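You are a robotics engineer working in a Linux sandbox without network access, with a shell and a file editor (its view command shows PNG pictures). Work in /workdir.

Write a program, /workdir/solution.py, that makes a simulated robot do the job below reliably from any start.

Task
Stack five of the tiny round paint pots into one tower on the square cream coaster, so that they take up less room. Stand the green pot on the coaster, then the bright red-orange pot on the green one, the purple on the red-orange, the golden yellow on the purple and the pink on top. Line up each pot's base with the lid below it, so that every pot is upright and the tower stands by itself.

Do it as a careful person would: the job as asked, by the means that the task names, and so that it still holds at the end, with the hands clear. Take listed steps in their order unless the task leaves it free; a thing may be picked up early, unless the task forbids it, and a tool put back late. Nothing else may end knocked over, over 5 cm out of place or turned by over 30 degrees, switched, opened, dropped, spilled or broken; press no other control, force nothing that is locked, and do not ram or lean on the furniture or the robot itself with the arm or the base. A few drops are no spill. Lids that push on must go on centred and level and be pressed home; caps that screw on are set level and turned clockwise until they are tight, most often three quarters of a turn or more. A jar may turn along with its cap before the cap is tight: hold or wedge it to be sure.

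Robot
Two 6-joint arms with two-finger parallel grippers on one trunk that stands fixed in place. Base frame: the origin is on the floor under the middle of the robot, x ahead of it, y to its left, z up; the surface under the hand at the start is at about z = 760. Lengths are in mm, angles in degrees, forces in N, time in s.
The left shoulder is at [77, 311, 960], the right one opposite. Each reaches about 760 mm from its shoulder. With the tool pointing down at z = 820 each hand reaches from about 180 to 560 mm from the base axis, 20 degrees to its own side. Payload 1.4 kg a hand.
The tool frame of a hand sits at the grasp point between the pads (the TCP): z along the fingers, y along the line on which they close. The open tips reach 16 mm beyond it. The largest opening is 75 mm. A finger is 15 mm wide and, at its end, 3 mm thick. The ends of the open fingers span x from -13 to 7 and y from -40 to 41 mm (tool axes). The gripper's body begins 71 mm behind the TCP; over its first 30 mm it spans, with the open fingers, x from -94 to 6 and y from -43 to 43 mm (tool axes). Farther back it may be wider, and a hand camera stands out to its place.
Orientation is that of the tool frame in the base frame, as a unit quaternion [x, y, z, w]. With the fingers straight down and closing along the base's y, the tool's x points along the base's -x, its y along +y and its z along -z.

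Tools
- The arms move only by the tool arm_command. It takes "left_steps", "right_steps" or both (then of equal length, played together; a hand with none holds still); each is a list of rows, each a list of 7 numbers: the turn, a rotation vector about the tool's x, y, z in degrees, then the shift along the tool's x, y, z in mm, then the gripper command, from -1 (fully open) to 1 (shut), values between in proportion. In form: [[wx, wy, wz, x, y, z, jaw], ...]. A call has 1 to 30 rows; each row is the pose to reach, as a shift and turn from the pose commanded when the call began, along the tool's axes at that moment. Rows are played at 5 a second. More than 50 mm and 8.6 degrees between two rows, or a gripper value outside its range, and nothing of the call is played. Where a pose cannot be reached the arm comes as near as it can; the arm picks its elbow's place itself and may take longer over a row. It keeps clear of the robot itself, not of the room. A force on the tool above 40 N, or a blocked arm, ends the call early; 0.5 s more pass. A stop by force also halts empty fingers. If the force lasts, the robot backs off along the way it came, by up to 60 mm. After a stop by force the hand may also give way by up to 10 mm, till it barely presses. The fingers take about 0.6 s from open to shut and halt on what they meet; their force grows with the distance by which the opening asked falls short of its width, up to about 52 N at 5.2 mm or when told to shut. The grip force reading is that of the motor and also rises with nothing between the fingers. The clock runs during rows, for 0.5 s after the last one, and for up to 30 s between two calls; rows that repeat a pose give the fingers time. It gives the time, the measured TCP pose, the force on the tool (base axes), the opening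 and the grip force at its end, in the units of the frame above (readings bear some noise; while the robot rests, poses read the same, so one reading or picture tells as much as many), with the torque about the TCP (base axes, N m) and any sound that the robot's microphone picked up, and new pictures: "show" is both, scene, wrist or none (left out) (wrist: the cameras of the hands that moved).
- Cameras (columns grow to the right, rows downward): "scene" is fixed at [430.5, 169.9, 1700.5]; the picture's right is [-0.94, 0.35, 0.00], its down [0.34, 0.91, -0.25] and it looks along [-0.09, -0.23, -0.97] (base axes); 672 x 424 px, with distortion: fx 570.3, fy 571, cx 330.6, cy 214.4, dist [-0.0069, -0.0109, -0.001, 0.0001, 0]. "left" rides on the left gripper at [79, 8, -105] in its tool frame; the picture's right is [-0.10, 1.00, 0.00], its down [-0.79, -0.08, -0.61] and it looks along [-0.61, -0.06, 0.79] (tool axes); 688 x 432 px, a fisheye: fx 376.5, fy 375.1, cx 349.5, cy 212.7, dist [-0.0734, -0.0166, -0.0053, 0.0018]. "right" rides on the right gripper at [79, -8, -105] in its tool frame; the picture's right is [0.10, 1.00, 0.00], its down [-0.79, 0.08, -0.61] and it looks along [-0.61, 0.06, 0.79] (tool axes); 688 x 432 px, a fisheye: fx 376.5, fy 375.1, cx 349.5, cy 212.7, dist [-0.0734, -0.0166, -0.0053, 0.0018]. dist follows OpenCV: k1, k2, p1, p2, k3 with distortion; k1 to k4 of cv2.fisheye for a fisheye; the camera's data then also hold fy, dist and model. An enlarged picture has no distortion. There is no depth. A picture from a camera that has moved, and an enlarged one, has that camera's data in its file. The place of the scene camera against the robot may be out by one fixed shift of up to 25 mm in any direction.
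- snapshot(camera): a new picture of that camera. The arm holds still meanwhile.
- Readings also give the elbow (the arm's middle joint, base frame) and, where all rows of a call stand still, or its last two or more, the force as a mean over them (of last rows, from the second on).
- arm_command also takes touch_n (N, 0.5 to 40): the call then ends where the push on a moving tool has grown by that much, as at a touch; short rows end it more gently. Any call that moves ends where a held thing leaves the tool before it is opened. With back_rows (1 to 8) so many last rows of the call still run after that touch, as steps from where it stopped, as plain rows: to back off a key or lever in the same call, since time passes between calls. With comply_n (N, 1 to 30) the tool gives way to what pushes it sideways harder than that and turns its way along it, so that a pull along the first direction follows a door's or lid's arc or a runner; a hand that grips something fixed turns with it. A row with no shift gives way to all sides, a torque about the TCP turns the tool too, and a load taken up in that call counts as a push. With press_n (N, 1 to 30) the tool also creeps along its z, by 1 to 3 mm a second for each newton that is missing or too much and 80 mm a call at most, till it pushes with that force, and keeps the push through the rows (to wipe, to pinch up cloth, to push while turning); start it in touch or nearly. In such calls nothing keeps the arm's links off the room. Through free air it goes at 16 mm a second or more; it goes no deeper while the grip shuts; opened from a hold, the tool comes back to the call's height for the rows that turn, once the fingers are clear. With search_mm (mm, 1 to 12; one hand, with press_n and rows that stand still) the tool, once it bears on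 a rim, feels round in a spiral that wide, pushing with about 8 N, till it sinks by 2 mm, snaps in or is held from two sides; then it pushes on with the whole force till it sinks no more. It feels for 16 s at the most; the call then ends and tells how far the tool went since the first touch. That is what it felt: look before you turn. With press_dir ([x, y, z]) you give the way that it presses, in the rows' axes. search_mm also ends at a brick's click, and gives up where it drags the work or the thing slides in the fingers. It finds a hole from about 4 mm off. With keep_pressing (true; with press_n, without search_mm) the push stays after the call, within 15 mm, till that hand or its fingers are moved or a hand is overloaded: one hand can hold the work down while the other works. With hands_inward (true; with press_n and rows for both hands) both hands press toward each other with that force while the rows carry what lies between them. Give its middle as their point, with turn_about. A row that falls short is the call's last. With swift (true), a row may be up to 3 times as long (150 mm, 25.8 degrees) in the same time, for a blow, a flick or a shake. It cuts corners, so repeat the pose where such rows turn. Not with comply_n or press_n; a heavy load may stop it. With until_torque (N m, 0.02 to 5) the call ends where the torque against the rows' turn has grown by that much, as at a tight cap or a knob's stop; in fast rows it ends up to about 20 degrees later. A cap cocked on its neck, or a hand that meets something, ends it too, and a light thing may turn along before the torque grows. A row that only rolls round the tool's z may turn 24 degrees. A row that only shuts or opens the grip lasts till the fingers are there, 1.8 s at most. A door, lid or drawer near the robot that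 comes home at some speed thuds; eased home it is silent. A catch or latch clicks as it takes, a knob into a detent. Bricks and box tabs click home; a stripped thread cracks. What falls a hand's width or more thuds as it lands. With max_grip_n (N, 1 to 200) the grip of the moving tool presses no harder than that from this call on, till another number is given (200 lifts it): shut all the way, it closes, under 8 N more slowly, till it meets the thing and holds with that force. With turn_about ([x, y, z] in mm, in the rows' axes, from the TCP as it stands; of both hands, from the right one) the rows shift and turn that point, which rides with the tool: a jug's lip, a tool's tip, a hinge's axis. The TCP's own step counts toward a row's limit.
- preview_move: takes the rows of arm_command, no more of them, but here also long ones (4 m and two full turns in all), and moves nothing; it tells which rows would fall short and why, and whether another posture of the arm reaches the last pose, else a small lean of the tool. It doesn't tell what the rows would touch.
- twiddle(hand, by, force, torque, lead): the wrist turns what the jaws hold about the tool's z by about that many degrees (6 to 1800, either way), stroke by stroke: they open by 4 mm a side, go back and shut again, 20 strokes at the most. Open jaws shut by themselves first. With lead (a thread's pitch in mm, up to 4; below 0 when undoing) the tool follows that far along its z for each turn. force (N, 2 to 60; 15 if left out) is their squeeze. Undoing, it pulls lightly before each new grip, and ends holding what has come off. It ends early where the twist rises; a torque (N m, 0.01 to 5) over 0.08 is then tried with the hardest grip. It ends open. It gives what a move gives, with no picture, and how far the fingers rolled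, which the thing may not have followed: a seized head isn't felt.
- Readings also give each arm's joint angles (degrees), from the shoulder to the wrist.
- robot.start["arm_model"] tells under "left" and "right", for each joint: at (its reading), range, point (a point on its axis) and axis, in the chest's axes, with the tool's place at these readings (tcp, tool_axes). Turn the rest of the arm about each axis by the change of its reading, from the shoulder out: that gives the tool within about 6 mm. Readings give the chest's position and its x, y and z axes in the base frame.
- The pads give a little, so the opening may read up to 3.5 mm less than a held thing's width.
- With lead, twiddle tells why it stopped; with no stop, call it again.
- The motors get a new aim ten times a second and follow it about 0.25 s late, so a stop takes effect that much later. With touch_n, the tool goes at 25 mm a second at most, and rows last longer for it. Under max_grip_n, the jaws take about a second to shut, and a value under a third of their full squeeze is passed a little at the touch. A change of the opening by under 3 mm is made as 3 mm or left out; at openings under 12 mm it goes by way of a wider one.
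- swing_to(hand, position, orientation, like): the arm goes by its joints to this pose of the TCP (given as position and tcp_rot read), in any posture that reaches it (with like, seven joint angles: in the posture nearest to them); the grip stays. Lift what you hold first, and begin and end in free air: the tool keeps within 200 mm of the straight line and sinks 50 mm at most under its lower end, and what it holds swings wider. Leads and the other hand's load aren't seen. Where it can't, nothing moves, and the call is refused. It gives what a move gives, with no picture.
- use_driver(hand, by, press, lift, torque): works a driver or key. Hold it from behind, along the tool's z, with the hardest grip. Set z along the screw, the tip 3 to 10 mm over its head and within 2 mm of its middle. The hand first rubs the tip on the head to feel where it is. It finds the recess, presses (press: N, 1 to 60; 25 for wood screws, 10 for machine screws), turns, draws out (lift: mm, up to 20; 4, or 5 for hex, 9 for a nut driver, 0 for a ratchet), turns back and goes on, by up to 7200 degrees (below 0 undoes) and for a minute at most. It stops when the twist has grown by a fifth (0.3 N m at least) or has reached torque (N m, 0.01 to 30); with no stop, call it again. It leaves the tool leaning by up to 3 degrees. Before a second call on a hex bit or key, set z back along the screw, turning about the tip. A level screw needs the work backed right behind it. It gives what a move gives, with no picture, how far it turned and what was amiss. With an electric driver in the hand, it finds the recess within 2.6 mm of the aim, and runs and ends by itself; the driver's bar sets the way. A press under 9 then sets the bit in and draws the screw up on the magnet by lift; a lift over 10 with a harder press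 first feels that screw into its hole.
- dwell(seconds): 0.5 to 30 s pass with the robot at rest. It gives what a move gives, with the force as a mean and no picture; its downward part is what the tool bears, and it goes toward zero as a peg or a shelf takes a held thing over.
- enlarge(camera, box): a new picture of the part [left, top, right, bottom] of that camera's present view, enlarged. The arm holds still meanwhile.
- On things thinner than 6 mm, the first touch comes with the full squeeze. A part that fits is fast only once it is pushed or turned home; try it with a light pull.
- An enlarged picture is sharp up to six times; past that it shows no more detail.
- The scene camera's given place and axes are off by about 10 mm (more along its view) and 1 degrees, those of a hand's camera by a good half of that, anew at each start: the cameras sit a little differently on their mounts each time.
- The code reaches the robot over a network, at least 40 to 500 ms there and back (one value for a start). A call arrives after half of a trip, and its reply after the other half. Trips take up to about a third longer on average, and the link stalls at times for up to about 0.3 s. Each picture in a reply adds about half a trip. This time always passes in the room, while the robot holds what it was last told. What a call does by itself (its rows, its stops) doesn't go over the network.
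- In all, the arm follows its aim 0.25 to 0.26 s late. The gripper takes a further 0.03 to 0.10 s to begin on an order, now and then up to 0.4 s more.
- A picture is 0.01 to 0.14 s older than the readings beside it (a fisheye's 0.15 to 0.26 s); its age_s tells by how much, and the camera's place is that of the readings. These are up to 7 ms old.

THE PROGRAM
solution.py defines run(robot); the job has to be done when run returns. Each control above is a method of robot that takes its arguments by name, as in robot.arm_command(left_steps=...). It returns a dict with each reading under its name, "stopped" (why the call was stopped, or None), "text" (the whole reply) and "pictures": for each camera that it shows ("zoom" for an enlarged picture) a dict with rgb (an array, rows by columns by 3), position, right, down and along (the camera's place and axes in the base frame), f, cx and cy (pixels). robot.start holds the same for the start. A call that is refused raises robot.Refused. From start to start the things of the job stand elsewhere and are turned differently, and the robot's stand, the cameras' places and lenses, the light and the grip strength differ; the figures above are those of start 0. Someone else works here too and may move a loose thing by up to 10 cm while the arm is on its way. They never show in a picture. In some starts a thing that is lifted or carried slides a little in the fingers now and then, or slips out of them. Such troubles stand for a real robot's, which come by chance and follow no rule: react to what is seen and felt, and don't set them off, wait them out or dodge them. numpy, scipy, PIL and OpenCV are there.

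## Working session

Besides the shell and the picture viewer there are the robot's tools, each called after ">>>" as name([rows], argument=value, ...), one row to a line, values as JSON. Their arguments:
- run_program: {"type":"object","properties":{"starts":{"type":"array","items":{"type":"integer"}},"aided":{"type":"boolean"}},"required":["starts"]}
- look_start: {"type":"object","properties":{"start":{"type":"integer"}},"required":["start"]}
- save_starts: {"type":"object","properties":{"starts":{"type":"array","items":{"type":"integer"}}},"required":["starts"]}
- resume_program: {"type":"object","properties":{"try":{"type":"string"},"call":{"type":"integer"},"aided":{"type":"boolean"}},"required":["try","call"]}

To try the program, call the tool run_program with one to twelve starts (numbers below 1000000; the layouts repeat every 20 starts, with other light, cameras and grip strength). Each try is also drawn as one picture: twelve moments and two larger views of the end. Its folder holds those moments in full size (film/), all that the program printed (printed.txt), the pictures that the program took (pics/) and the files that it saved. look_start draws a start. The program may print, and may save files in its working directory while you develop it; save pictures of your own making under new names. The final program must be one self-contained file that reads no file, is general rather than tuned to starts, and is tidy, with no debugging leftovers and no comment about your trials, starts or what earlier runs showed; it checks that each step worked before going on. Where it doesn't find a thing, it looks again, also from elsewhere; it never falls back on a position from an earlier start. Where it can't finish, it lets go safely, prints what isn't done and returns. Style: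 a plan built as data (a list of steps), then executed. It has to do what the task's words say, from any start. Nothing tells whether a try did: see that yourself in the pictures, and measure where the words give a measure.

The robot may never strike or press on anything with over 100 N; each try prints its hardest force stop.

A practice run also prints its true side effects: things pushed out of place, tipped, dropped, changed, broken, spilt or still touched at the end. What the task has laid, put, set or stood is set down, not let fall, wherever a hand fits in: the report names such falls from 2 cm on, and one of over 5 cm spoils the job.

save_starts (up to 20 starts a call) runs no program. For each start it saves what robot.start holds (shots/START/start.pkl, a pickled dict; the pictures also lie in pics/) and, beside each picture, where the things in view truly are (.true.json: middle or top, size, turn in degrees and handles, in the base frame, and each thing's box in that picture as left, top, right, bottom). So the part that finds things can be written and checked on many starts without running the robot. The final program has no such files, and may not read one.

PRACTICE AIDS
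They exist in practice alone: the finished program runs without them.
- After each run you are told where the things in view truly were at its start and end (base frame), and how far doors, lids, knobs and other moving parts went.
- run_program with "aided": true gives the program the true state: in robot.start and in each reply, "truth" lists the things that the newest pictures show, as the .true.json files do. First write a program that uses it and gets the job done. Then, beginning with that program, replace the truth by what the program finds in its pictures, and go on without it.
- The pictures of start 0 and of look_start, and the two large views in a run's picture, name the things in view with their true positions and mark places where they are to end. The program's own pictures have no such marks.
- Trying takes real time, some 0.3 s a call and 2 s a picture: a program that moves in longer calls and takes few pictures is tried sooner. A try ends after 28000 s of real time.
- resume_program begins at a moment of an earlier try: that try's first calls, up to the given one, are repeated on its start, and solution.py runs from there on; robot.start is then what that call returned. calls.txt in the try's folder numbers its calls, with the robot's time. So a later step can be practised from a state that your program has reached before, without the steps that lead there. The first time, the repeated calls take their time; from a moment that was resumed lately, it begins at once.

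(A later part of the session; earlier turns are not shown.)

```bash
cd /workdir && ls && ls src && cat src/a_head.py && cat src/b_view.py
```

```text
an1.py
an2.py
an3.py
an4.py
an5.py
an6.py
an7.py
an8.py
devwrap.py
e1.py
e2.py
explore_base.py
kin.py
lid.py
mont.py
pics
runs
shots
solution.py
src
start0
tmp
vo.py
a_head.py
b_view.py
c_things.py
d_arm.py
"""Stack five paint pots into one tower on the square coaster.

The joints are soft and their readings are some millimetres out, so the hands are
steered by sight. The scene camera maps the grain of the table; a hand camera finds
its own true pose on that map; and the pale ring round each lid gives the pose of a
pot, standing or held. Lengths are in mm.
"""
from dataclasses import dataclass

import cv2
import numpy as np
from scipy.optimize import least_squares
from scipy.spatial.transform import Rotation

ORDER = ("green", "red-orange", "purple", "yellow", "pink")
HUES = {"green": 125, "red-orange": 13, "purple": 268, "yellow": 34, "pink": 335}

TABLE_Z = 760.0
WORK_AREA = np.array([[190.0, -340.0], [800.0, 340.0]])
COASTER_SIDE, COASTER_HEIGHT = 70.0, 8.0
POT_HEIGHT = 20.0
RING_HEIGHT, RING_RADIUS, RING_TUBE = 19.7, 12.68, 0.82  # the pale ring round a lid

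FULL_OPENING = 75.0
FINGER_APEX = np.array([2.0, 1.2, 16.0])  # tool frame; y counts from the inner face
GRIP_POINT = np.array([-3.0, 0.0, 3.0])  # where the lid's middle sits in the tool frame
UP = np.array([0.0, 0.0, 1.0])


class Trouble(Exception):
    """A step did not work."""


# ---------------------------------------------------------------- geometry

def unit(v):
    return v / np.linalg.norm(v, axis=-1, keepdims=True)


def turn(vector):
    return Rotation.from_rotvec(vector).as_matrix()


def turn_vector(matrix):
    return Rotation.from_matrix(matrix).as_rotvec()


def wrap(angle, period=360.0):
    return (angle + period / 2) % period - period / 2


def lean(normal):
    """Degrees between a direction and the vertical."""
    return float(np.degrees(np.arccos(np.clip(normal[2], -1, 1))))


def turn_onto(a, b):
    """The least rotation that takes the direction a to b."""
    axis = np.cross(a, b)
    size = np.linalg.norm(axis)
    return turn(axis / (size + 1e-12) * np.arctan2(size, a @ b))


def plane_axes(normal):
    return turn_onto(UP, normal).T[:2]


def tool_axes(heading, tilt):
    """A hand with a level closing line, its fingers leaning by tilt toward heading."""
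    angles = np.stack(np.broadcast_arrays(heading, 180.0 - np.asarray(tilt)), -1)
    return Rotation.from_euler("ZY", angles, degrees=True).as_matrix()


def apart(a, b):
    """Level distance between two points."""
    return float(np.hypot(a[0] - b[0], a[1] - b[1]))


def point(xy, z):
    return np.array([xy[0], xy[1], z], float)


# ---------------------------------------------------------------- pictures

def sample(image, pixels, how=cv2.INTER_LINEAR):
    return cv2.remap(image, np.float32(pixels), None, how, borderMode=cv2.BORDER_REPLICATE)


def blur(image, sigma):
    return cv2.GaussianBlur(image, (0, 0), sigma)


def grey(rgb):
    return cv2.cvtColor(rgb, cv2.COLOR_RGB2GRAY)


def level_grid(corner, shape, step, z):
    column, row = np.meshgrid(np.arange(shape[1]), np.arange(shape[0]))
    return np.stack([corner[0] + column * step, corner[1] + row * step, np.full(row.shape, z)], -1)


class View:
    """A picture with its lens and its pose (axes: right, down and along as columns)."""

    def __init__(self, picture):
        self.rgb = np.ascontiguousarray(picture["rgb"], np.uint8)
        self.size = np.array(self.rgb.shape[1::-1])
        self.focal = np.array([picture["f"], picture.get("fy", picture["f"])], float)
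        self.middle = np.array([picture["cx"], picture["cy"]], float)
        self.fisheye = picture.get("model") == "fisheye"
        self.dist = np.array(picture.get("dist", np.zeros(5)), float)
        told = np.array([picture["right"], picture["down"], picture["along"]]).T
        self.axes = Rotation.from_matrix(told).as_matrix()
        self.place = np.array(picture["position"], float)

    def pixels(self, rays):
        x, y, z = np.moveaxis(rays, -1, 0)
        k = self.dist
        if self.fisheye:
            r = np.hypot(x, y) + 1e-9
            t = np.minimum(np.arctan2(r, z), 1.4)
            s = t * np.polyval([*k[::-1], 1], t * t) / r
            x, y = x * s, y * s
        else:
            x, y = x / np.maximum(z, 1e-3), y / np.maximum(z, 1e-3)
            r = np.minimum(x * x + y * y, 1.5)
            s = np.polyval([k[4], k[1], k[0], 1], r)
            x, y = (x * s + 2 * k[2] * x * y + k[3] * (r + 2 * x * x),
                    y * s + 2 * k[3] * x * y + k[2] * (r + 2 * y * y))
        return np.stack([x, y], -1) * self.focal + self.middle

    def project(self, points):
        return self.pixels((points - self.place) @ self.axes)

    def rays(self, pixels):
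        """Unit rays in the camera's own axes."""
        flat = ((np.asarray(pixels, float) - self.middle) / self.focal).reshape(-1, 1, 2)
        undistort = cv2.fisheye.undistortPoints if self.fisheye else cv2.undistortPoints
        flat = undistort(flat, np.eye(3), self.dist).reshape(-1, 2)
        return unit(np.c_[flat, np.ones(len(flat))])

    def holds(self, pixels, edge=2):
        inside = np.all((pixels > edge) & (pixels < self.size - 1 - edge), -1)
        if self.fisheye:
            inside &= np.linalg.norm((pixels - self.middle) / self.focal, axis=-1) < 0.88
        return inside

    def flatten(self, centre, normal, span, step):
        """A square of a plane as seen face on: its picture, its points and which are in view."""
        a, b = plane_axes(normal)
        t = np.arange(-span, span + step / 2, step)
        points = centre + t[None, :, None] * a + t[:, None, None] * b
        pixels = self.project(points)
        fineness = step * self.focal[0] / np.linalg.norm(centre - self.place)
        rgb = blur(self.rgb, 0.4 * fineness) if fineness > 1.5 else self.rgb
        return sample(rgb, pixels), points, self.holds(pixels)

    def box_round(self, centre, radius):
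        """The square of this picture that shows a ball, kept within the picture."""
        half = np.clip(self.focal[0] * radius / np.linalg.norm(centre - self.place), 55, 200)
        u, v = np.clip(self.project(centre), half, self.size - half)
        return [int(u - half), int(v - half), int(u + half), int(v + half)]


def grain(image, valid, step):
    """The speckle of a top view, with light and shade taken out."""
    weight = np.float32(valid)

    def mean(values, mm):
        return blur(values * weight, mm / step) / (blur(weight, mm / step) + 1e-3)

    light = np.log(np.float32(image) + 12)
    speckle = mean(light, 0.6) - mean(light, 4.0)
    return speckle / np.sqrt(np.abs(mean(speckle**2, 6.0)) + 4e-4) * weight


class TableMap:
    """The table's speckle seen from above. Its frame is the one that all places are kept in."""

    def __init__(self, views):
        self.step = 0.5
        self.corner = WORK_AREA[0] - 70
        shape = tuple(((WORK_AREA[1] + 70 - self.corner) / self.step).astype(int)[::-1])
        self.speckle = np.zeros(shape, np.float32)
        self.known = np.zeros(shape, bool)
        for view in views:
            self.extend(view)

    def _top_view(self, view, points, step):
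        pixels = view.project(points)
        coarseness = np.sum((points - view.place)**2, -1) / (view.place[2] - TABLE_Z) / view.focal[0]
        valid = view.holds(pixels) & (coarseness < 2.3)
        image = grey(view.rgb)
        if view.fisheye:
            valid &= sample(blur(view.rgb.max(2), 4), pixels) > 45
            image = blur(image, 0.8 * step)
        return grain(sample(image, pixels, cv2.INTER_CUBIC), valid, step), pixels, valid

    def extend(self, view):
        """Add what a view shows of the parts not mapped yet."""
        points = level_grid(self.corner, self.known.shape, self.step, TABLE_Z)
        speckle, _, valid = self._top_view(view, points, self.step)
        self.speckle = np.where(self.known, self.speckle, speckle)
        self.known |= valid

    def rescale(self, factor):
        """Stretch the map about its middle; returns the function that moves places along."""
        middle = point(WORK_AREA.mean(0), TABLE_Z)
        self.corner = middle[:2] + factor * (self.corner - middle[:2])
        self.step *= factor
        return lambda place: middle + factor * (place - middle)

    def _matches(self, view, skip, patch, search):
        """Pixels of a view and the table points whose surroundings look the same."""
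        step = self.step * skip
        reach = np.clip(3 * (view.place[2] - TABLE_Z), 220, 340)
        first = np.maximum(0, (view.place[:2] - reach - self.corner) / self.step).astype(int)
        last = np.maximum(0, (view.place[:2] + reach - self.corner) / self.step).astype(int)
        part = self.speckle[first[1]:last[1], first[0]:last[0]]
        half, slack = int(patch / step), int(np.ceil(search / step))
        rim = half + slack
        pixels, places = [], []
        if min(part.shape) > (2 * rim + 4) * skip:
            part = np.ascontiguousarray(blur(part, 0.4 * skip)[::skip, ::skip])
            points = level_grid(self.corner + first * self.step, part.shape, step, TABLE_Z)
            seen, source, valid = self._top_view(view, points, step)
            whole = cv2.erode(np.uint8(valid), np.ones((2 * half - 1,) * 2, np.uint8))
            stride = max(3, int(np.sqrt(whole.sum() / 450)))
            for i, j in np.argwhere(whole[rim:-rim - 1:stride, rim:-rim - 1:stride]) * stride + rim:
                fit = cv2.matchTemplate(part[i - rim:i + rim + 1, j - rim:j + rim + 1],
                                        seen[i - half:i + half + 1, j - half:j + half + 1],
                                        cv2.TM_CCOEFF_NORMED)
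                _, best, _, (x, y) = cv2.minMaxLoc(fit)
                if best > 0.4 and 0 < x < 2 * slack and 0 < y < 2 * slack:
                    before, after = fit[[y, y - 1], [x - 1, x]], fit[[y, y + 1], [x + 1, x]]
                    peak = np.array([x, y]) + (after - before) / (2 * (2 * best - before - after) + 1e-9)
                    pixels.append(source[i, j])
                    places.append(points[i, j] + point((peak - slack) * step, 0))
        return np.reshape(pixels, (-1, 2)), np.reshape(places, (-1, 3))

    def _align(self, view, skip, patch, search, tolerance):
        """Move a view's pose onto the map; returns the matches that agree with it."""
        pixels, places = self._matches(view, skip, patch, search)
        if len(pixels) < 15:
            return pixels[:0], places[:0]
        rays = view.rays(pixels)
        _, agree = cv2.findHomography(places[:, :2] - places[:, :2].mean(0), rays[:, :2] / rays[:, 2:],
                                      cv2.RANSAC, tolerance, maxIters=4000)
        if agree is None or agree.sum() < 12:
            return pixels[:0], places[:0]
        agree = agree.ravel() > 0

        def miss(x):
            told = rays @ (turn(x[:3] / 100) @ view.axes).T
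            return (unit(places - view.place - x[3:]) - told) * view.focal[0]

        x = least_squares(lambda x: miss(x)[agree].ravel(), np.zeros(6), loss="soft_l1", f_scale=0.3).x
        if np.linalg.norm(x[:3]) > 25 or np.linalg.norm(x[3:]) > 70:
            return pixels[:0], places[:0]
        good = np.linalg.norm(miss(x), axis=1) < 1.2
        view.axes, view.place = turn(x[:3] / 100) @ view.axes, view.place + x[3:]
        return pixels[good], places[good]

    def locate(self, view):
        """Correct a hand camera's pose. Returns the matches used, or None if it is lost."""
        axes, place = view.axes, view.place
        for search, nudge in ((14, (0, 0)), (45, (0, 0)), (45, (5, 0)), (45, (-5, 0)), (45, (0, 5)), (45, (0, -5))):
            view.axes, view.place = turn(np.radians([*nudge, 0])) @ axes, place
            self._align(view, 2, 12, search, 0.02)
            if len(self._align(view, 2, 10, 6, 0.008)[0]) < 40:
                continue
            pixels, places = self._align(view, 1, 8, 1.5, 0.004)
            if len(pixels) >= 60:
                return pixels, places
        view.axes, view.place = axes, place
        return None


def scene_camera_turn(scene_place, sightings):
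    """The turn of the scene camera that makes its map agree best with hand-camera views."""
    def miss(x):
        misses = []
        for (view, pixels, places), move in zip(sightings, x[2:].reshape(-1, 6)):
            rays = (places - scene_place) @ turn([x[0] / 100, x[1] / 100, 0]).T
            true = scene_place + rays * (TABLE_Z - scene_place[2]) / rays[:, 2:]
            seen = (true - view.place - move[3:]) @ turn(move[:3] / 100) @ view.axes
            misses.append((view.pixels(seen) - pixels).ravel())
        return np.concatenate(misses)

    x = least_squares(miss, np.zeros(2 + 6 * len(sightings)), loss="soft_l1", f_scale=0.2).x
    return turn([x[0] / 100, x[1] / 100, 0])
```

```bash
cd /workdir && cat src/c_things.py && cat src/d_arm.py && cat devwrap.py && cat mont.py
```

```text
# ---------------------------------------------------------------- finding things

@dataclass
class Lid:
    """The middle of a lid's ring, its normal and the direction in which its hinge lies."""
    centre: np.ndarray
    normal: np.ndarray
    hinge: np.ndarray = None
    quality: float = 0.0

    @property
    def base(self):
        return self.centre - RING_HEIGHT * self.normal


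def paleness(rgb):
    return np.log(np.float32(rgb.min(-1)) + 20)


def edge_directions(image, step, softness):
    gy, gx = np.gradient(blur(image, max(softness / step, 0.5)), step)
    size = np.hypot(gx, gy) + 0.06
    return gx / size, gy / size


def kernel_grid(radius, step):
    t = np.arange(-int(radius / step), int(radius / step) + 1) * step
    return np.meshgrid(t, t)


def lid_colour(view, centre, normal):
    """Which pot's paint shows inside a ring: None if it is washed out or no such paint."""
    rgb, points, _ = view.flatten(centre, normal, 9, 0.5)
    hsv = cv2.cvtColor(np.float32(rgb) / 255, cv2.COLOR_RGB2HSV)
    hsv = hsv[np.linalg.norm(points - centre, axis=-1) < 9]
    paint = hsv[hsv[:, 1] > 0.27]
    if len(paint) < 0.3 * len(hsv):
        return None
    hue = np.degrees(np.angle(np.exp(1j * np.radians(paint[:, 0])).mean()))
    name = min(HUES, key=lambda name: abs(wrap(hue - HUES[name])))
    return name if abs(wrap(hue - HUES[name])) < 35 else None


def ring_candidates(view, centre, normal, span, step):
    """Places in a plane that look like the inner edge of a lid's ring, best first."""
    rgb, points, valid = view.flatten(centre, normal, span + 14, step)
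    sight = view.place - centre
    slant = plane_axes(normal) @ sight / (sight @ normal)
    x, y = kernel_grid(14, step)
    r = np.hypot(x, y) + 1e-6
    edge = RING_RADIUS - RING_TUBE * np.minimum(np.hypot(1, (x * slant[0] + y * slant[1]) / r), 3)
    weight = np.exp(-0.5 * ((r - edge) / max(0.3, 0.6 * step))**2)
    weight /= weight.sum() * r
    gx, gy = edge_directions(paleness(rgb), step, 0.3)
    score = cv2.filter2D(gx * valid, -1, weight * x) + cv2.filter2D(gy * valid, -1, weight * y)
    peaks = (score > 0.4) & (score == cv2.dilate(score, np.ones((int(12 / step),) * 2, np.uint8)))
    return sorted(zip(score[peaks], points[peaks]), key=lambda found: -found[0])


def fit_ring(view, lid, freedom):
    """Fit both edges of a lid's ring. Freedom 2: in its plane; 3: also in depth; 5: also its normal."""
    pale = paleness(blur(view.rgb, 0.7))
    angle = np.tile(np.linspace(0, 2 * np.pi, 120, endpoint=False), 2)
    side = np.repeat([-1.0, 1.0], 120)
    centre, normal = lid.centre, lid.normal
    for span in (0.9, 0.6, 0.45, 0.35):
        a, b = plane_axes(normal)
        outward = np.outer(np.cos(angle), a) + np.outer(np.sin(angle), b)
        sight = centre + RING_RADIUS * outward - view.place
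        stretch = np.hypot(1, np.sum(sight * outward, 1) / (sight @ normal))
        t = np.arange(-span - 0.1, span + 0.11, 0.025)
        radii = RING_RADIUS + stretch[:, None] * (side[:, None] * RING_TUBE + t)
        pixels = view.project(centre + outward[:, None] * radii[..., None])
        profile = cv2.GaussianBlur(sample(pale, pixels), (13, 1), 2)
        slope = -side[:, None] * np.gradient(profile, 0.025, axis=1)
        best = slope.argmax(1)
        pixels = pixels[np.arange(len(best)), best]
        found = (best > 3) & (best < len(t) - 4) & (slope.max(1) > 0.3) & view.holds(pixels)
        if found.sum() < 40:
            return None
        rays = view.rays(pixels[found]) @ view.axes.T
        along = unit(centre - view.place)

        def pose(x):
            x = np.r_[x, np.zeros(5 - freedom)]
            return centre + x[0] * a + x[1] * b + x[2] * along, unit(normal + (x[3] * a + x[4] * b) / 12)

        def miss(x):
            c, n = pose(x)
            hits = view.place + rays * ((c - view.place) @ n / (rays @ n))[:, None]
            return (np.linalg.norm(hits - c, axis=1) - RING_RADIUS) / stretch[found] - side[found] * RING_TUBE

        fit = least_squares(miss, np.zeros(freedom), loss="cauchy", f_scale=span / 6)
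        centre, normal = pose(fit.x)
    return Lid(centre, normal, lid.hinge, np.sum(np.abs(fit.fun) < 0.15) / len(side))


def hinge_direction(view, lid):
    """The hinge is the pale, even flap beside the ring; a smaller tab lies opposite."""
    a, b = plane_axes(lid.normal)
    angle = np.radians(np.arange(0, 360, 3.0))
    outward = (np.outer(np.cos(angle), a) + np.outer(np.sin(angle), b))[:, None]
    across = np.cross(lid.normal, outward)

    def likeness(near, far, width):
        r, s = (v.reshape(1, -1, 1) for v in np.meshgrid(np.linspace(near, far, 6), np.linspace(-width, width, 9)))
        pale = paleness(sample(view.rgb, view.project(lid.centre + r * outward + s * across)))
        return pale.mean(1) - 2 * pale.std(1)

    score = likeness(14.5, 18.5, 3.2) + 0.6 * np.roll(likeness(14.2, 16.3, 2.8), len(angle) // 2)
    return outward[score.argmax(), 0]


def find_coaster(view, centre, span):
    """The score and the middle of the top of the best smooth cream square in a view, or None."""
    step = 1.0
    rgb, points, valid = view.flatten(point(centre, TABLE_Z + COASTER_HEIGHT), UP, span + 40, step)
    pale = paleness(rgb)
    hsv = cv2.cvtColor(np.float32(blur(rgb, 1)) / 255, cv2.COLOR_RGB2HSV)
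    rough = blur(np.abs(pale - blur(pale, 2)), 2)
    cream = np.float32(valid & (rough < 0.025) & (hsv[..., 1] < 0.42) & (hsv[..., 2] > 0.35))
    gx, gy = edge_directions(pale, step, 0.7)
    x, y = kernel_grid(50, step)
    best, place = 0.0, None
    for angle in np.radians(np.arange(0, 90, 4)):
        c, s = np.cos(angle), np.sin(angle)
        u, v = c * x + s * y, c * y - s * x
        ends = np.exp(-0.5 * (np.abs(u) - COASTER_SIDE / 2)**2) * (np.abs(v) < 30) * -np.sign(u)
        sides = np.exp(-0.5 * (np.abs(v) - COASTER_SIDE / 2)**2) * (np.abs(u) < 30) * -np.sign(v)
        edge = cv2.filter2D(gx * valid, -1, c * ends - s * sides) + cv2.filter2D(gy * valid, -1, s * ends + c * sides)
        inner = np.float32(np.maximum(np.abs(u), np.abs(v)) < 30)
        score = edge / np.sum(np.abs(ends) + np.abs(sides)) * cv2.filter2D(cream, -1, inner / inner.sum())
        if score.max() > best:
            best, place = float(score.max()), points[np.unravel_index(score.argmax(), score.shape)]
    return (best, place) if best > 0.15 else None


def finger_apexes(views):
    """Rays to the tips of both fingers: they alone stay dark in views from several places."""
    brightest = np.max([view.rgb.max(2) for view in views], 0)
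    dark = np.uint8(blur(brightest, 1.0) < 0.5 * np.median(brightest))
    dark = cv2.morphologyEx(dark, cv2.MORPH_OPEN, cv2.getStructuringElement(cv2.MORPH_ELLIPSE, (7, 7)))
    count, labels, stats, _ = cv2.connectedComponentsWithStats(dark)
    apexes = []
    for i in 1 + np.argsort(-stats[1:, cv2.CC_STAT_AREA])[:2]:
        rows, columns = np.nonzero(labels == i)
        if len(rows) > 2500:
            apexes.append([columns[rows < rows.min() + 5].mean(), rows.min()])
    return views[0].rays(sorted(apexes)) if len(apexes) == 2 else None


# ---------------------------------------------------------------- arms

class Kinematics:
    """One arm's joints, for many poses at a time."""

    ELBOW = 2
    LEAST_BEND = np.radians(18)

    def __init__(self, start, side):
        model = start["arm_model"][side]
        chest, chest_axes = np.array(start["chest position"]), np.array(start["chest axes"])
        real = np.linalg.norm(model["axis"], axis=1) > 0.5
        self.home = np.radians(model["at"])[real]
        self.limits = np.radians(model["range"])[real].T
        self.limits[0, self.ELBOW] = self.LEAST_BEND
        self.points = np.array(model["point"])[real] @ chest_axes + chest
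        self.axes = unit(np.array(model["axis"])[real] @ chest_axes)
        self.tcp = np.array(model["tcp"]) @ chest_axes + chest
        self.tool = Rotation.from_matrix((np.array(model["tool_axes"]) @ chest_axes).T).as_matrix()

    def _chain(self, joints):
        rotation, shift = np.tile(np.eye(3), (len(joints), 1, 1)), np.zeros((len(joints), 3))
        points, axes = [], []
        for pivot, axis, angle in zip(self.points, self.axes, (joints - self.home).T):
            points.append(rotation @ pivot + shift)
            axes.append(rotation @ axis)
            rotation = rotation @ turn(np.outer(angle, axis))
            shift = points[-1] - rotation @ pivot
        return rotation @ self.tcp + shift, rotation @ self.tool, np.stack(points, 1), np.stack(axes, 1)

    def forward(self, joints):
        return self._chain(np.atleast_2d(joints))[:2]

    def inverse(self, places, axes):
        """Joint angles for poses, and the room to the nearest joint limit (below 0: out of reach)."""
        places, axes = np.reshape(places, (-1, 3)), np.reshape(axes, (-1, 3, 3))
        joints = np.tile(np.radians([0.0, 45, 80, 35, 90, 0]), (len(places), 1))
        outward = places - self.points[0]
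        joints[:, 0] = np.arctan2(outward[:, 1], outward[:, 0]) * np.sign(self.axes[0, 2])
        for _ in range(25):
            tcp, tool, pivots, hinges = self._chain(joints)
            miss = np.c_[places - tcp, 200 * turn_vector(axes @ tool.transpose(0, 2, 1))]
            if np.abs(miss).max() < 0.01:
                break
            slopes = np.concatenate([np.cross(hinges, tcp[:, None] - pivots), 200 * hinges], 2)
            step = np.linalg.solve(slopes @ slopes.transpose(0, 2, 1) + 25 * np.eye(6), slopes @ miss[..., None])[..., 0]
            step *= np.minimum(1, 0.5 / (np.abs(step).max(1, keepdims=True) + 1e-12))
            joints = np.clip(joints + step, *self.limits)
        room = np.degrees(np.minimum(joints - self.limits[0], self.limits[1] - joints).min(1))
        return joints, np.where(np.abs(miss).max(1) < 0.5, room, -1.0)


class Arm:
    """One arm with its gripper and camera. Poses are true ones, in the map's frame."""

    FRICTION = np.radians([0.22, 0.8, 0.5, 0.3, 0.12, 0.25])  # how far each joint trails its aim

    def __init__(self, robot, side):
        self.robot, self.side = robot, side
        self.sign = 1 if side == "left" else -1
        self.model = Kinematics(robot.start, side)
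        self.reply = robot.start
        self.aim = self.read()
        self.opening = FULL_OPENING
        self.shift, self.twist = np.zeros(3), np.eye(3)  # from the pose read to the true one
        self.trail = np.array([-self.FRICTION, self.FRICTION])
        camera = View(robot.start["pictures"][side])
        self.mount_place = (camera.place - self.aim[0]) @ self.aim[1]
        self.mount_axes = self.aim[1].T @ camera.axes

    def reading(self, name):
        return self.reply[f"{self.side}_{name}"]

    def read(self):
        return np.array(self.reading("position"), float), Rotation.from_quat(self.reading("tcp_rot")).as_matrix()

    def pose(self):
        place, axes = self.read()
        return place + self.shift, self.twist @ axes

    def solve(self, places, axes):
        return self.model.inverse(places - self.shift, self.twist.T @ axes)

    def _play(self, path, pace, **options):
        """Send joint angles as rows of at most pace mm; raises Trouble if the arm is stopped."""
        joints = [self.model.inverse(*self.aim)[0][0]]
        for goal in path:
            places, axes = self.model.forward(np.linspace(joints[-1], goal, 9))
            length = np.linalg.norm(np.diff(places, axis=0), axis=1).max() * 8
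            angle = np.linalg.norm(turn_vector(axes[1:] @ axes[:-1].transpose(0, 2, 1)), axis=1).max() * 8
            rows = int(max(length / pace, np.degrees(angle) / min(7, pace / 3))) + 1
            joints.extend(np.linspace(joints[-1], goal, rows + 1)[1:])
        places, axes = self.model.forward(np.array(joints[1:]))
        for first in range(0, len(places), 30):
            part = slice(first, first + 30)
            turns = np.degrees(turn_vector(self.aim[1].T @ axes[part]))
            self._send(np.c_[turns, (places[part] - self.aim[0]) @ self.aim[1]],
                       (places[part][-1], axes[part][-1]), **options)

    def _send(self, rows, aim, **options):
        jaw = np.full(len(rows), 1 - 2 * self.opening / FULL_OPENING)
        self.reply = self.robot.arm_command(**{f"{self.side}_steps": np.c_[rows, jaw].tolist()}, **options)
        self.aim = aim
        if self.reply["stopped"] or "out of reach" in self.reply["text"]:
            self.aim = self.read()
            raise Trouble(f"the {self.side} arm stopped short ({self.reply['stopped'] or 'out of reach'})")

    def travel(self, poses, pace=30):
        """Go through poses, joint by joint, and come to rest."""
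        joints, room = self.solve(*(np.array(part) for part in zip(*poses)))
        if room.min() < 0:
            raise Trouble(f"the {self.side} arm cannot reach that far")
        self._play([*joints, joints[-1]], pace)

    def creep(self, place, axes, pace=6):
        """A short, exact move: each joint is aimed beyond its goal by what friction holds back."""
        (goal,), (room,) = self.solve(place, axes)
        if room < 0:
            raise Trouble(f"the {self.side} arm cannot reach that far")
        now = self.model.inverse(*self.read())[0][0]
        moves = np.abs(goal - now) > 0.08 * self.FRICTION
        way, joint = (goal > now).astype(int), np.arange(6)
        slack = self.trail.mean(0)
        lead = np.where(moves, self.trail[way, joint], slack)
        self._play([now + lead, goal + lead, goal + lead, goal + lead, goal + slack], pace)
        short = goal - self.model.inverse(*self.read())[0][0]
        self.trail[way, joint] += 0.7 * np.clip(short, -self.FRICTION, self.FRICTION) * moves

    def set_jaws(self, opening, rows=4, **options):
        self.opening = opening
        self._send(np.zeros((rows, 6)), self.aim, **options)

    def picture(self):
        """A new view from the hand, posed where the hand is thought to be."""
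        view = View(self.robot.snapshot(camera=self.side)["pictures"][self.side])
        place, axes = self.pose()
        view.place, view.axes = place + axes @ self.mount_place, axes @ self.mount_axes
        return view

    def close_up(self, view, box):
        zoom = View(self.robot.enlarge(camera=self.side, box=box)["pictures"]["zoom"])
        zoom.place, zoom.axes = view.place, view.axes
        return zoom

    def seen_at(self, view):
        """Take the hand's true pose from its located view."""
        axes = view.axes @ self.mount_axes.T
        place, told = self.read()
        self.shift, self.twist = view.place - axes @ self.mount_place - place, axes @ told.T

    def calibrate(self, apex_rays):
        """Find the camera's place on the hand from the rays to both open fingertips."""
        rays = apex_rays @ self.mount_axes.T
        tips = FINGER_APEX + [0, self.reading("grip_width") / 2, 0]
        tips = np.array([tips * [1, -1, 1], tips])
        across = np.eye(3) - rays[:, :, None] * rays[:, None, :]
        place = np.linalg.solve(across.sum(0), np.einsum("nij,nj->i", across, tips))
        believable = np.linalg.norm(place - self.mount_place) < 22
        if believable:
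            self.mount_place = place
        return believable



# ---- dev recorder
import pickle as _pk, time as _time, traceback as _tb, builtins as _bi
_real_run = run
_DBG = []
def dbg(*a):
    with open('dbg.txt', 'a') as f:
        with np.printoptions(precision=2, suppress=True, linewidth=220):
            _bi.print(f'[{len(_DBG) - 1}]', *a, file=f)
class _Rec:
    def __init__(s, r):
        s._r = r; s.Refused = r.Refused; s.start = r.start; s._keep('start', {}, r.start)
    def _keep(s, n, k, o):
        o = dict(o)
        o['pictures'] = {c: {**p, 'rgb': cv2.imencode('.png', np.asarray(p['rgb']), [cv2.IMWRITE_PNG_COMPRESSION, 1])[1]} for c, p in o.get('pictures', {}).items()}
        _DBG.append((n, k, o))
    def __getattr__(s, n):
        f = getattr(s._r, n)
        def g(**k):
            o = f(**k); s._keep(n, k, o); return o
        return g
def run(robot):
    try:
        _real_run(_Rec(robot))
    except Exception:
        dbg(_tb.format_exc()); raise
    finally:
        _pk.dump(_DBG, open('log.pkl', 'wb'))
import sys,cv2,numpy as np
def mont(ims,cols=2,W=688,H=None,out='tmp/a.png',labels=None):
    R=[]
    H=H or max(int(i.shape[0]*min(1,W/i.shape[1])) for i in ims)
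    for k,i in enumerate(ims):
        s=min(W/i.shape[1],H/i.shape[0]); i=cv2.resize(i,None,fx=s,fy=s,interpolation=cv2.INTER_AREA if s<1 else cv2.INTER_CUBIC)
        c=np.zeros((H,W,3),np.uint8); c[:i.shape[0],:i.shape[1]]=i[:H,:W]
        if labels: cv2.putText(c,str(labels[k]),(4,16),0,.55,(0,255,255),2)
        R.append(c)
    while len(R)%cols: R.append(R[0]*0)
    cv2.imwrite(out,np.vstack([np.hstack(R[j:j+cols]) for j in range(0,len(R),cols)]))
if __name__=='__main__':
    d=sys.argv[1]; cols=int(sys.argv[2]); n=sys.argv[3:]
    mont([cv2.imread(f'{d}/pics/{x}.png') for x in n],cols,W=1376//cols,labels=n)
```

```bash
cd /workdir && cat an8.py && cat e2.py && cat explore_base.py && ls runs/003_start2 runs/003_start2/pics | head -80 && cat shots/2/pics/*scene*.true.json | head -c 2500
```

```text
import pickle,glob
exec(''.join(open(f).read() for f in sorted(glob.glob('src/[a-d]_*.py'))))
np.set_printoptions(precision=2,suppress=True,linewidth=200)
import time
for d in ['003_start2','003_start3','003_start10','003_start16']:
    L=pickle.load(open(f'runs/{d}/log.pkl','rb'))
    tr={t['name']:t for t in L[5][2]['truth']}
    print(d,[ (n.split()[0],t['centre'][:2]) for n,t in tr.items() if 'size' in t and ('paint' in n or 'coaster' in n)])
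    for i,(n,k,o) in enumerate(L):
        if n=='enlarge' and (k['camera']=='scene' or i in(12,35)):
            v=View(o['pictures']['zoom']); t=time.time()
            r=v.rays([v.size/2])[0]@v.axes.T; c=v.place+r*(779.7-v.place[2])/r[2]
            out=[]
            for s,p in ring_candidates(v,c,UP,230,.5):
                l=Lid(p,UP); h=hinge_direction(v,l)
                out.append(f'{lid_colour(v,p,UP)} {s:.2f} {p[:2].round().astype(int)} h{np.degrees(np.arctan2(h[1],h[0])):.0f}')
            print(' ',i,k['camera'],out,find_coaster(v,c,230),f'{time.time()-t:.1f}')
import cv2
def run(robot):
    x=X(robot)
    try:
        T={t['name']:t for t in robot.start['truth']}
        for h,sg in (('left',1),('right',-1)):
            p=x.cmd[h][0].copy(); p[2]=1010; x.move(h,p)
            x.move(h,[230,sg*520,1010],tool(sg*40,0),step=45)
        o=x.call('snapshot',camera='scene'); c=o['pictures']['scene']
        for t in o['truth']: T[t['name']]=t
        Rc=np.array([c['right'],c['down'],c['along']])
        def pr(P):
            v=Rc@(np.array(P,float)-c['position']); return np.array([c['f']*v[0]/v[2]+c['cx'],c['f']*v[1]/v[2]+c['cy']]),v[2]
        u,d=pr([480,-20,760]); s=360*c['f']/d
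        for dx in (-1,0):
            for dy in (-1,0):
                b=[u[0]+dx*s,u[1]+dy*s,u[0]+(dx+1)*s,u[1]+(dy+1)*s]
                b=[int(np.clip(v,0,m)) for v,m in zip(b,[672,424,672,424])]
                o=x.call('enlarge',camera='scene',box=b); print(b,o['text'],o['pictures']['zoom']['rgb'].shape)
        for h,sg,plan in (('right',-1,[('pink',-15,20),('orange',-10,36),('yellow',0,0)]),('left',1,[('green',-30,0),('purple',-40,20),('yellow',-45,30)])):
            x.move(h,[330,sg*100,960],tool(-sg*20,0),step=45,hold=2)
            x.call('snapshot',camera=h)
            x.call('enlarge',camera=h,box=[220,110,500,250])
            for n,hd,tl in plan:
                P=np.array(T[n+' paint pot']['centre']); R=tool(hd,tl)
                x.move(h,P+[0,0,110]-R[:,2]*40,R,hold=2); x.call('snapshot',camera=h)
                x.move(h,P+[0,0,45],R,hold=2); x.call('snapshot',camera=h)
                x.call('enlarge',camera=h,box=[260,40,460,240])
                x.move(h,P+[0,0,110]-R[:,2]*40,R)
            x.move(h,[330,sg*100,1010],tool(-sg*20,0),step=45)
            x.move(h,[230,sg*520,1010],tool(sg*40,0),step=45)
    finally:
        x.save()
import numpy as np, pickle, time, os
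from scipy.spatial.transform import Rotation as Rot
def tool(head,tilt):
    return (Rot.from_euler('z',head,degrees=True)*Rot.from_euler('y',180-tilt,degrees=True)).as_matrix()
class X:
    def __init__(s,robot):
        s.r=robot; s.log=[('start',{},robot.start)]; s.last=robot.start
        s.cmd={h:(np.array(robot.start[h+'_position'],float),Rot.from_quat(robot.start[h+'_tcp_rot']).as_matrix()) for h in ('left','right')}
        s.jaw={'left':-1,'right':-1}
    def call(s,name,**k):
        o=getattr(s.r,name)(**k); s.log.append((name,k,o))
        if 'right_position' in o or 'left_position' in o: s.last={**s.last,**o}
        return o
    def pose(s,h): return np.array(s.last[h+'_position']),Rot.from_quat(s.last[h+'_tcp_rot']).as_matrix()
    def move(s,h,p=None,R=None,jaw=None,step=30,hold=0,tag='',**k):
        p0,R0=s.cmd[h]
        p=p0 if p is None else np.array(p,float); R=R0 if R is None else R
        if jaw is not None: s.jaw[h]=jaw
        d=R0.T@(p-p0); w=Rot.from_matrix(R0.T@R).as_rotvec(degrees=True)
        n=int(max(1,np.ceil(np.linalg.norm(d)/step),np.ceil(np.linalg.norm(w)/7)))
        rows=[[*(w*min(i,n)/n),*(d*min(i,n)/n),s.jaw[h]] for i in range(1,n+1+hold)]
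        o=s.call('arm_command',**{h+'_steps':[[float(x) for x in r] for r in rows]},**k)
        s.cmd[h]=(p,R)
        pp,RR=s.pose(h)
        print(len(s.log)-1,tag,h,'t',o['time_s'],'cmd',p.round(1),'err',(pp-p).round(1),'rot',Rot.from_matrix(RR@R.T).as_rotvec(degrees=True).round(1),'F',o[h+'_wrist_force'],'w',o[h+'_grip_width'],o[h+'_grasp_force'],'q',o[h+'_joint angles'],o['stopped'] or '')
        return o
    def save(s):
        pickle.dump(s.log,open('log.pkl','wb'))
runs/003_start2:
calls.txt
film
film.png
log.pkl
pics
printed.txt
solution.py

runs/003_start2/pics:
000_left.json
000_left.png
000_right.json
000_right.png
000_scene.json
000_scene.png
006_scene.json
006_scene.png
007_zoom.json
007_zoom.png
008_zoom.json
008_zoom.png
009_zoom.json
009_zoom.png
010_zoom.json
010_zoom.png
012_right.json
012_right.png
013_zoom.json
013_zoom.png
016_right.json
016_right.png
018_right.json
018_right.png
020_zoom.json
020_zoom.png
023_right.json
023_right.png
026_right.json
026_right.png
027_zoom.json
027_zoom.png
030_right.json
030_right.png
033_right.json
033_right.png
034_zoom.json
034_zoom.png
040_left.json
040_left.png
041_zoom.json
041_zoom.png
044_left.json
044_left.png
046_left.json
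046_left.png
047_zoom.json
047_zoom.png
051_left.json
051_left.png
053_left.json
053_left.png
054_zoom.json
054_zoom.png
058_left.json
058_left.png
060_left.json
060_left.png
061_zoom.json
061_zoom.png
{"time_s": 0.0, "things": [{"name": "green paint pot", "centre": [396.0, 99.0, 769.0], "size": [24.0, 24.0, 18.0], "yaw": 135.0, "tilt": 0, "foot_top_z": [760.0, 777.0], "box": [370, 214, 386, 233]}, {"name": "square clay coaster", "centre": [543.0, -4.0, 764.0], "size": [70.0, 70.0, 8.0], "yaw": 50.0, "tilt": 0, "foot_top_z": [760.0, 768.0], "box": [378, 309, 428, 359]}, {"name": "orange paint pot", "centre": [587.0, -64.0, 769.0], "size": [24.0, 24.0, 18.0], "yaw": 135.0, "tilt": 0, "foot_top_z": [760.0, 777.0], "box": [392, 369, 408, 392]}, {"name": "purple paint pot", "centre": [481.0, 85.0, 769.0], "size": [24.0, 24.0, 18.0], "yaw": 135.0, "tilt": 0, "foot_top_z": [760.0, 777.0], "box": [403, 255, 420, 274]}, {"name": "yellow paint pot", "centre": [368.0, 14.0, 769.0], "size": [24.0, 24.0, 18.0], "yaw": 135.0, "tilt": 0, "foot_top_z": [760.0, 777.0], "box": [323, 239, 338, 257]}, {"name": "pink paint pot", "centre": [530.0, -120.0, 769.0], "size": [24.0, 24.0, 18.0], "yaw": 135.0, "tilt": 0, "foot_top_z": [760.0, 777.0], "box": [340, 374, 355, 393]}, {"name": "yellow paint pot lid", "centre": [368.0, 14.0, 779.0], "handles": [[379.0, 3.0, 779.0]], "moves": "turns", "axis": [-0.71, -0.71, 0.0], "pivot": [355.0, 27.0, 778.0], "now": -0.0, "shut_open": [0.0, 150.0], "box": [322, 240, 339, 258]}, {"name": "tea light carton lid", "centre": [382.0, -329.0, 829.0], "handles": [[400.0, -354.0, 829.0]], "moves": "turns", "axis": [-0.82, -0.57, 0.0], "pivot": [364.0, -302.0, 829.0], "now": -0.0, "shut_open": [0.0, 170.0], "box": [145, 394, 196, 432]}, {"name": "pink paint pot lid",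 "centre": [531.0, -121.0, 779.0], "handles": [[541.0, -131.0, 779.0]], "moves": "turns", "axis": [-0.71, -0.71, 0.0], "pivot": [518.0, -108.0, 778.0], "now": -0.0, "shut_open": [0.0, 150.0], "box": [339, 371, 356, 394]}, {"name": "tea light carton", "centre": [381.0, -327.0, 794.0], "size": [60.0, 60.0, 68.0], "yaw": 125.0, "tilt": 0, "foot_top_z": [760.0, 828.0], "box": [158, 392, 206, 432]}, {"name": "lid", "centre": [442.0, -360.0, 868.0], "size": [24.0, 24.0, 16.0], "yaw": 135.0, "tilt": 0, "foot_top_z": [860.0, 876.0]}, {"name": "green paint pot lid", "centre": [396.0, 99.0, 779.0], "handles": [[407.0, 88.0, 779.0]], "moves": "turns", "axis": [-0.71, -0.71, 0.0], "pivot": [384.0, 111.0, 778.0], "now": -0.0, "shut_open": [0.0, 150.0], "box": [370, 214, 387, 233]}, {"name": "oil bottle", "centre": [442.0, -360.0, 816.0], "size": [40.0, 40.0, 113.0], "yaw": 135.0, "tilt": 0, "foot_
```

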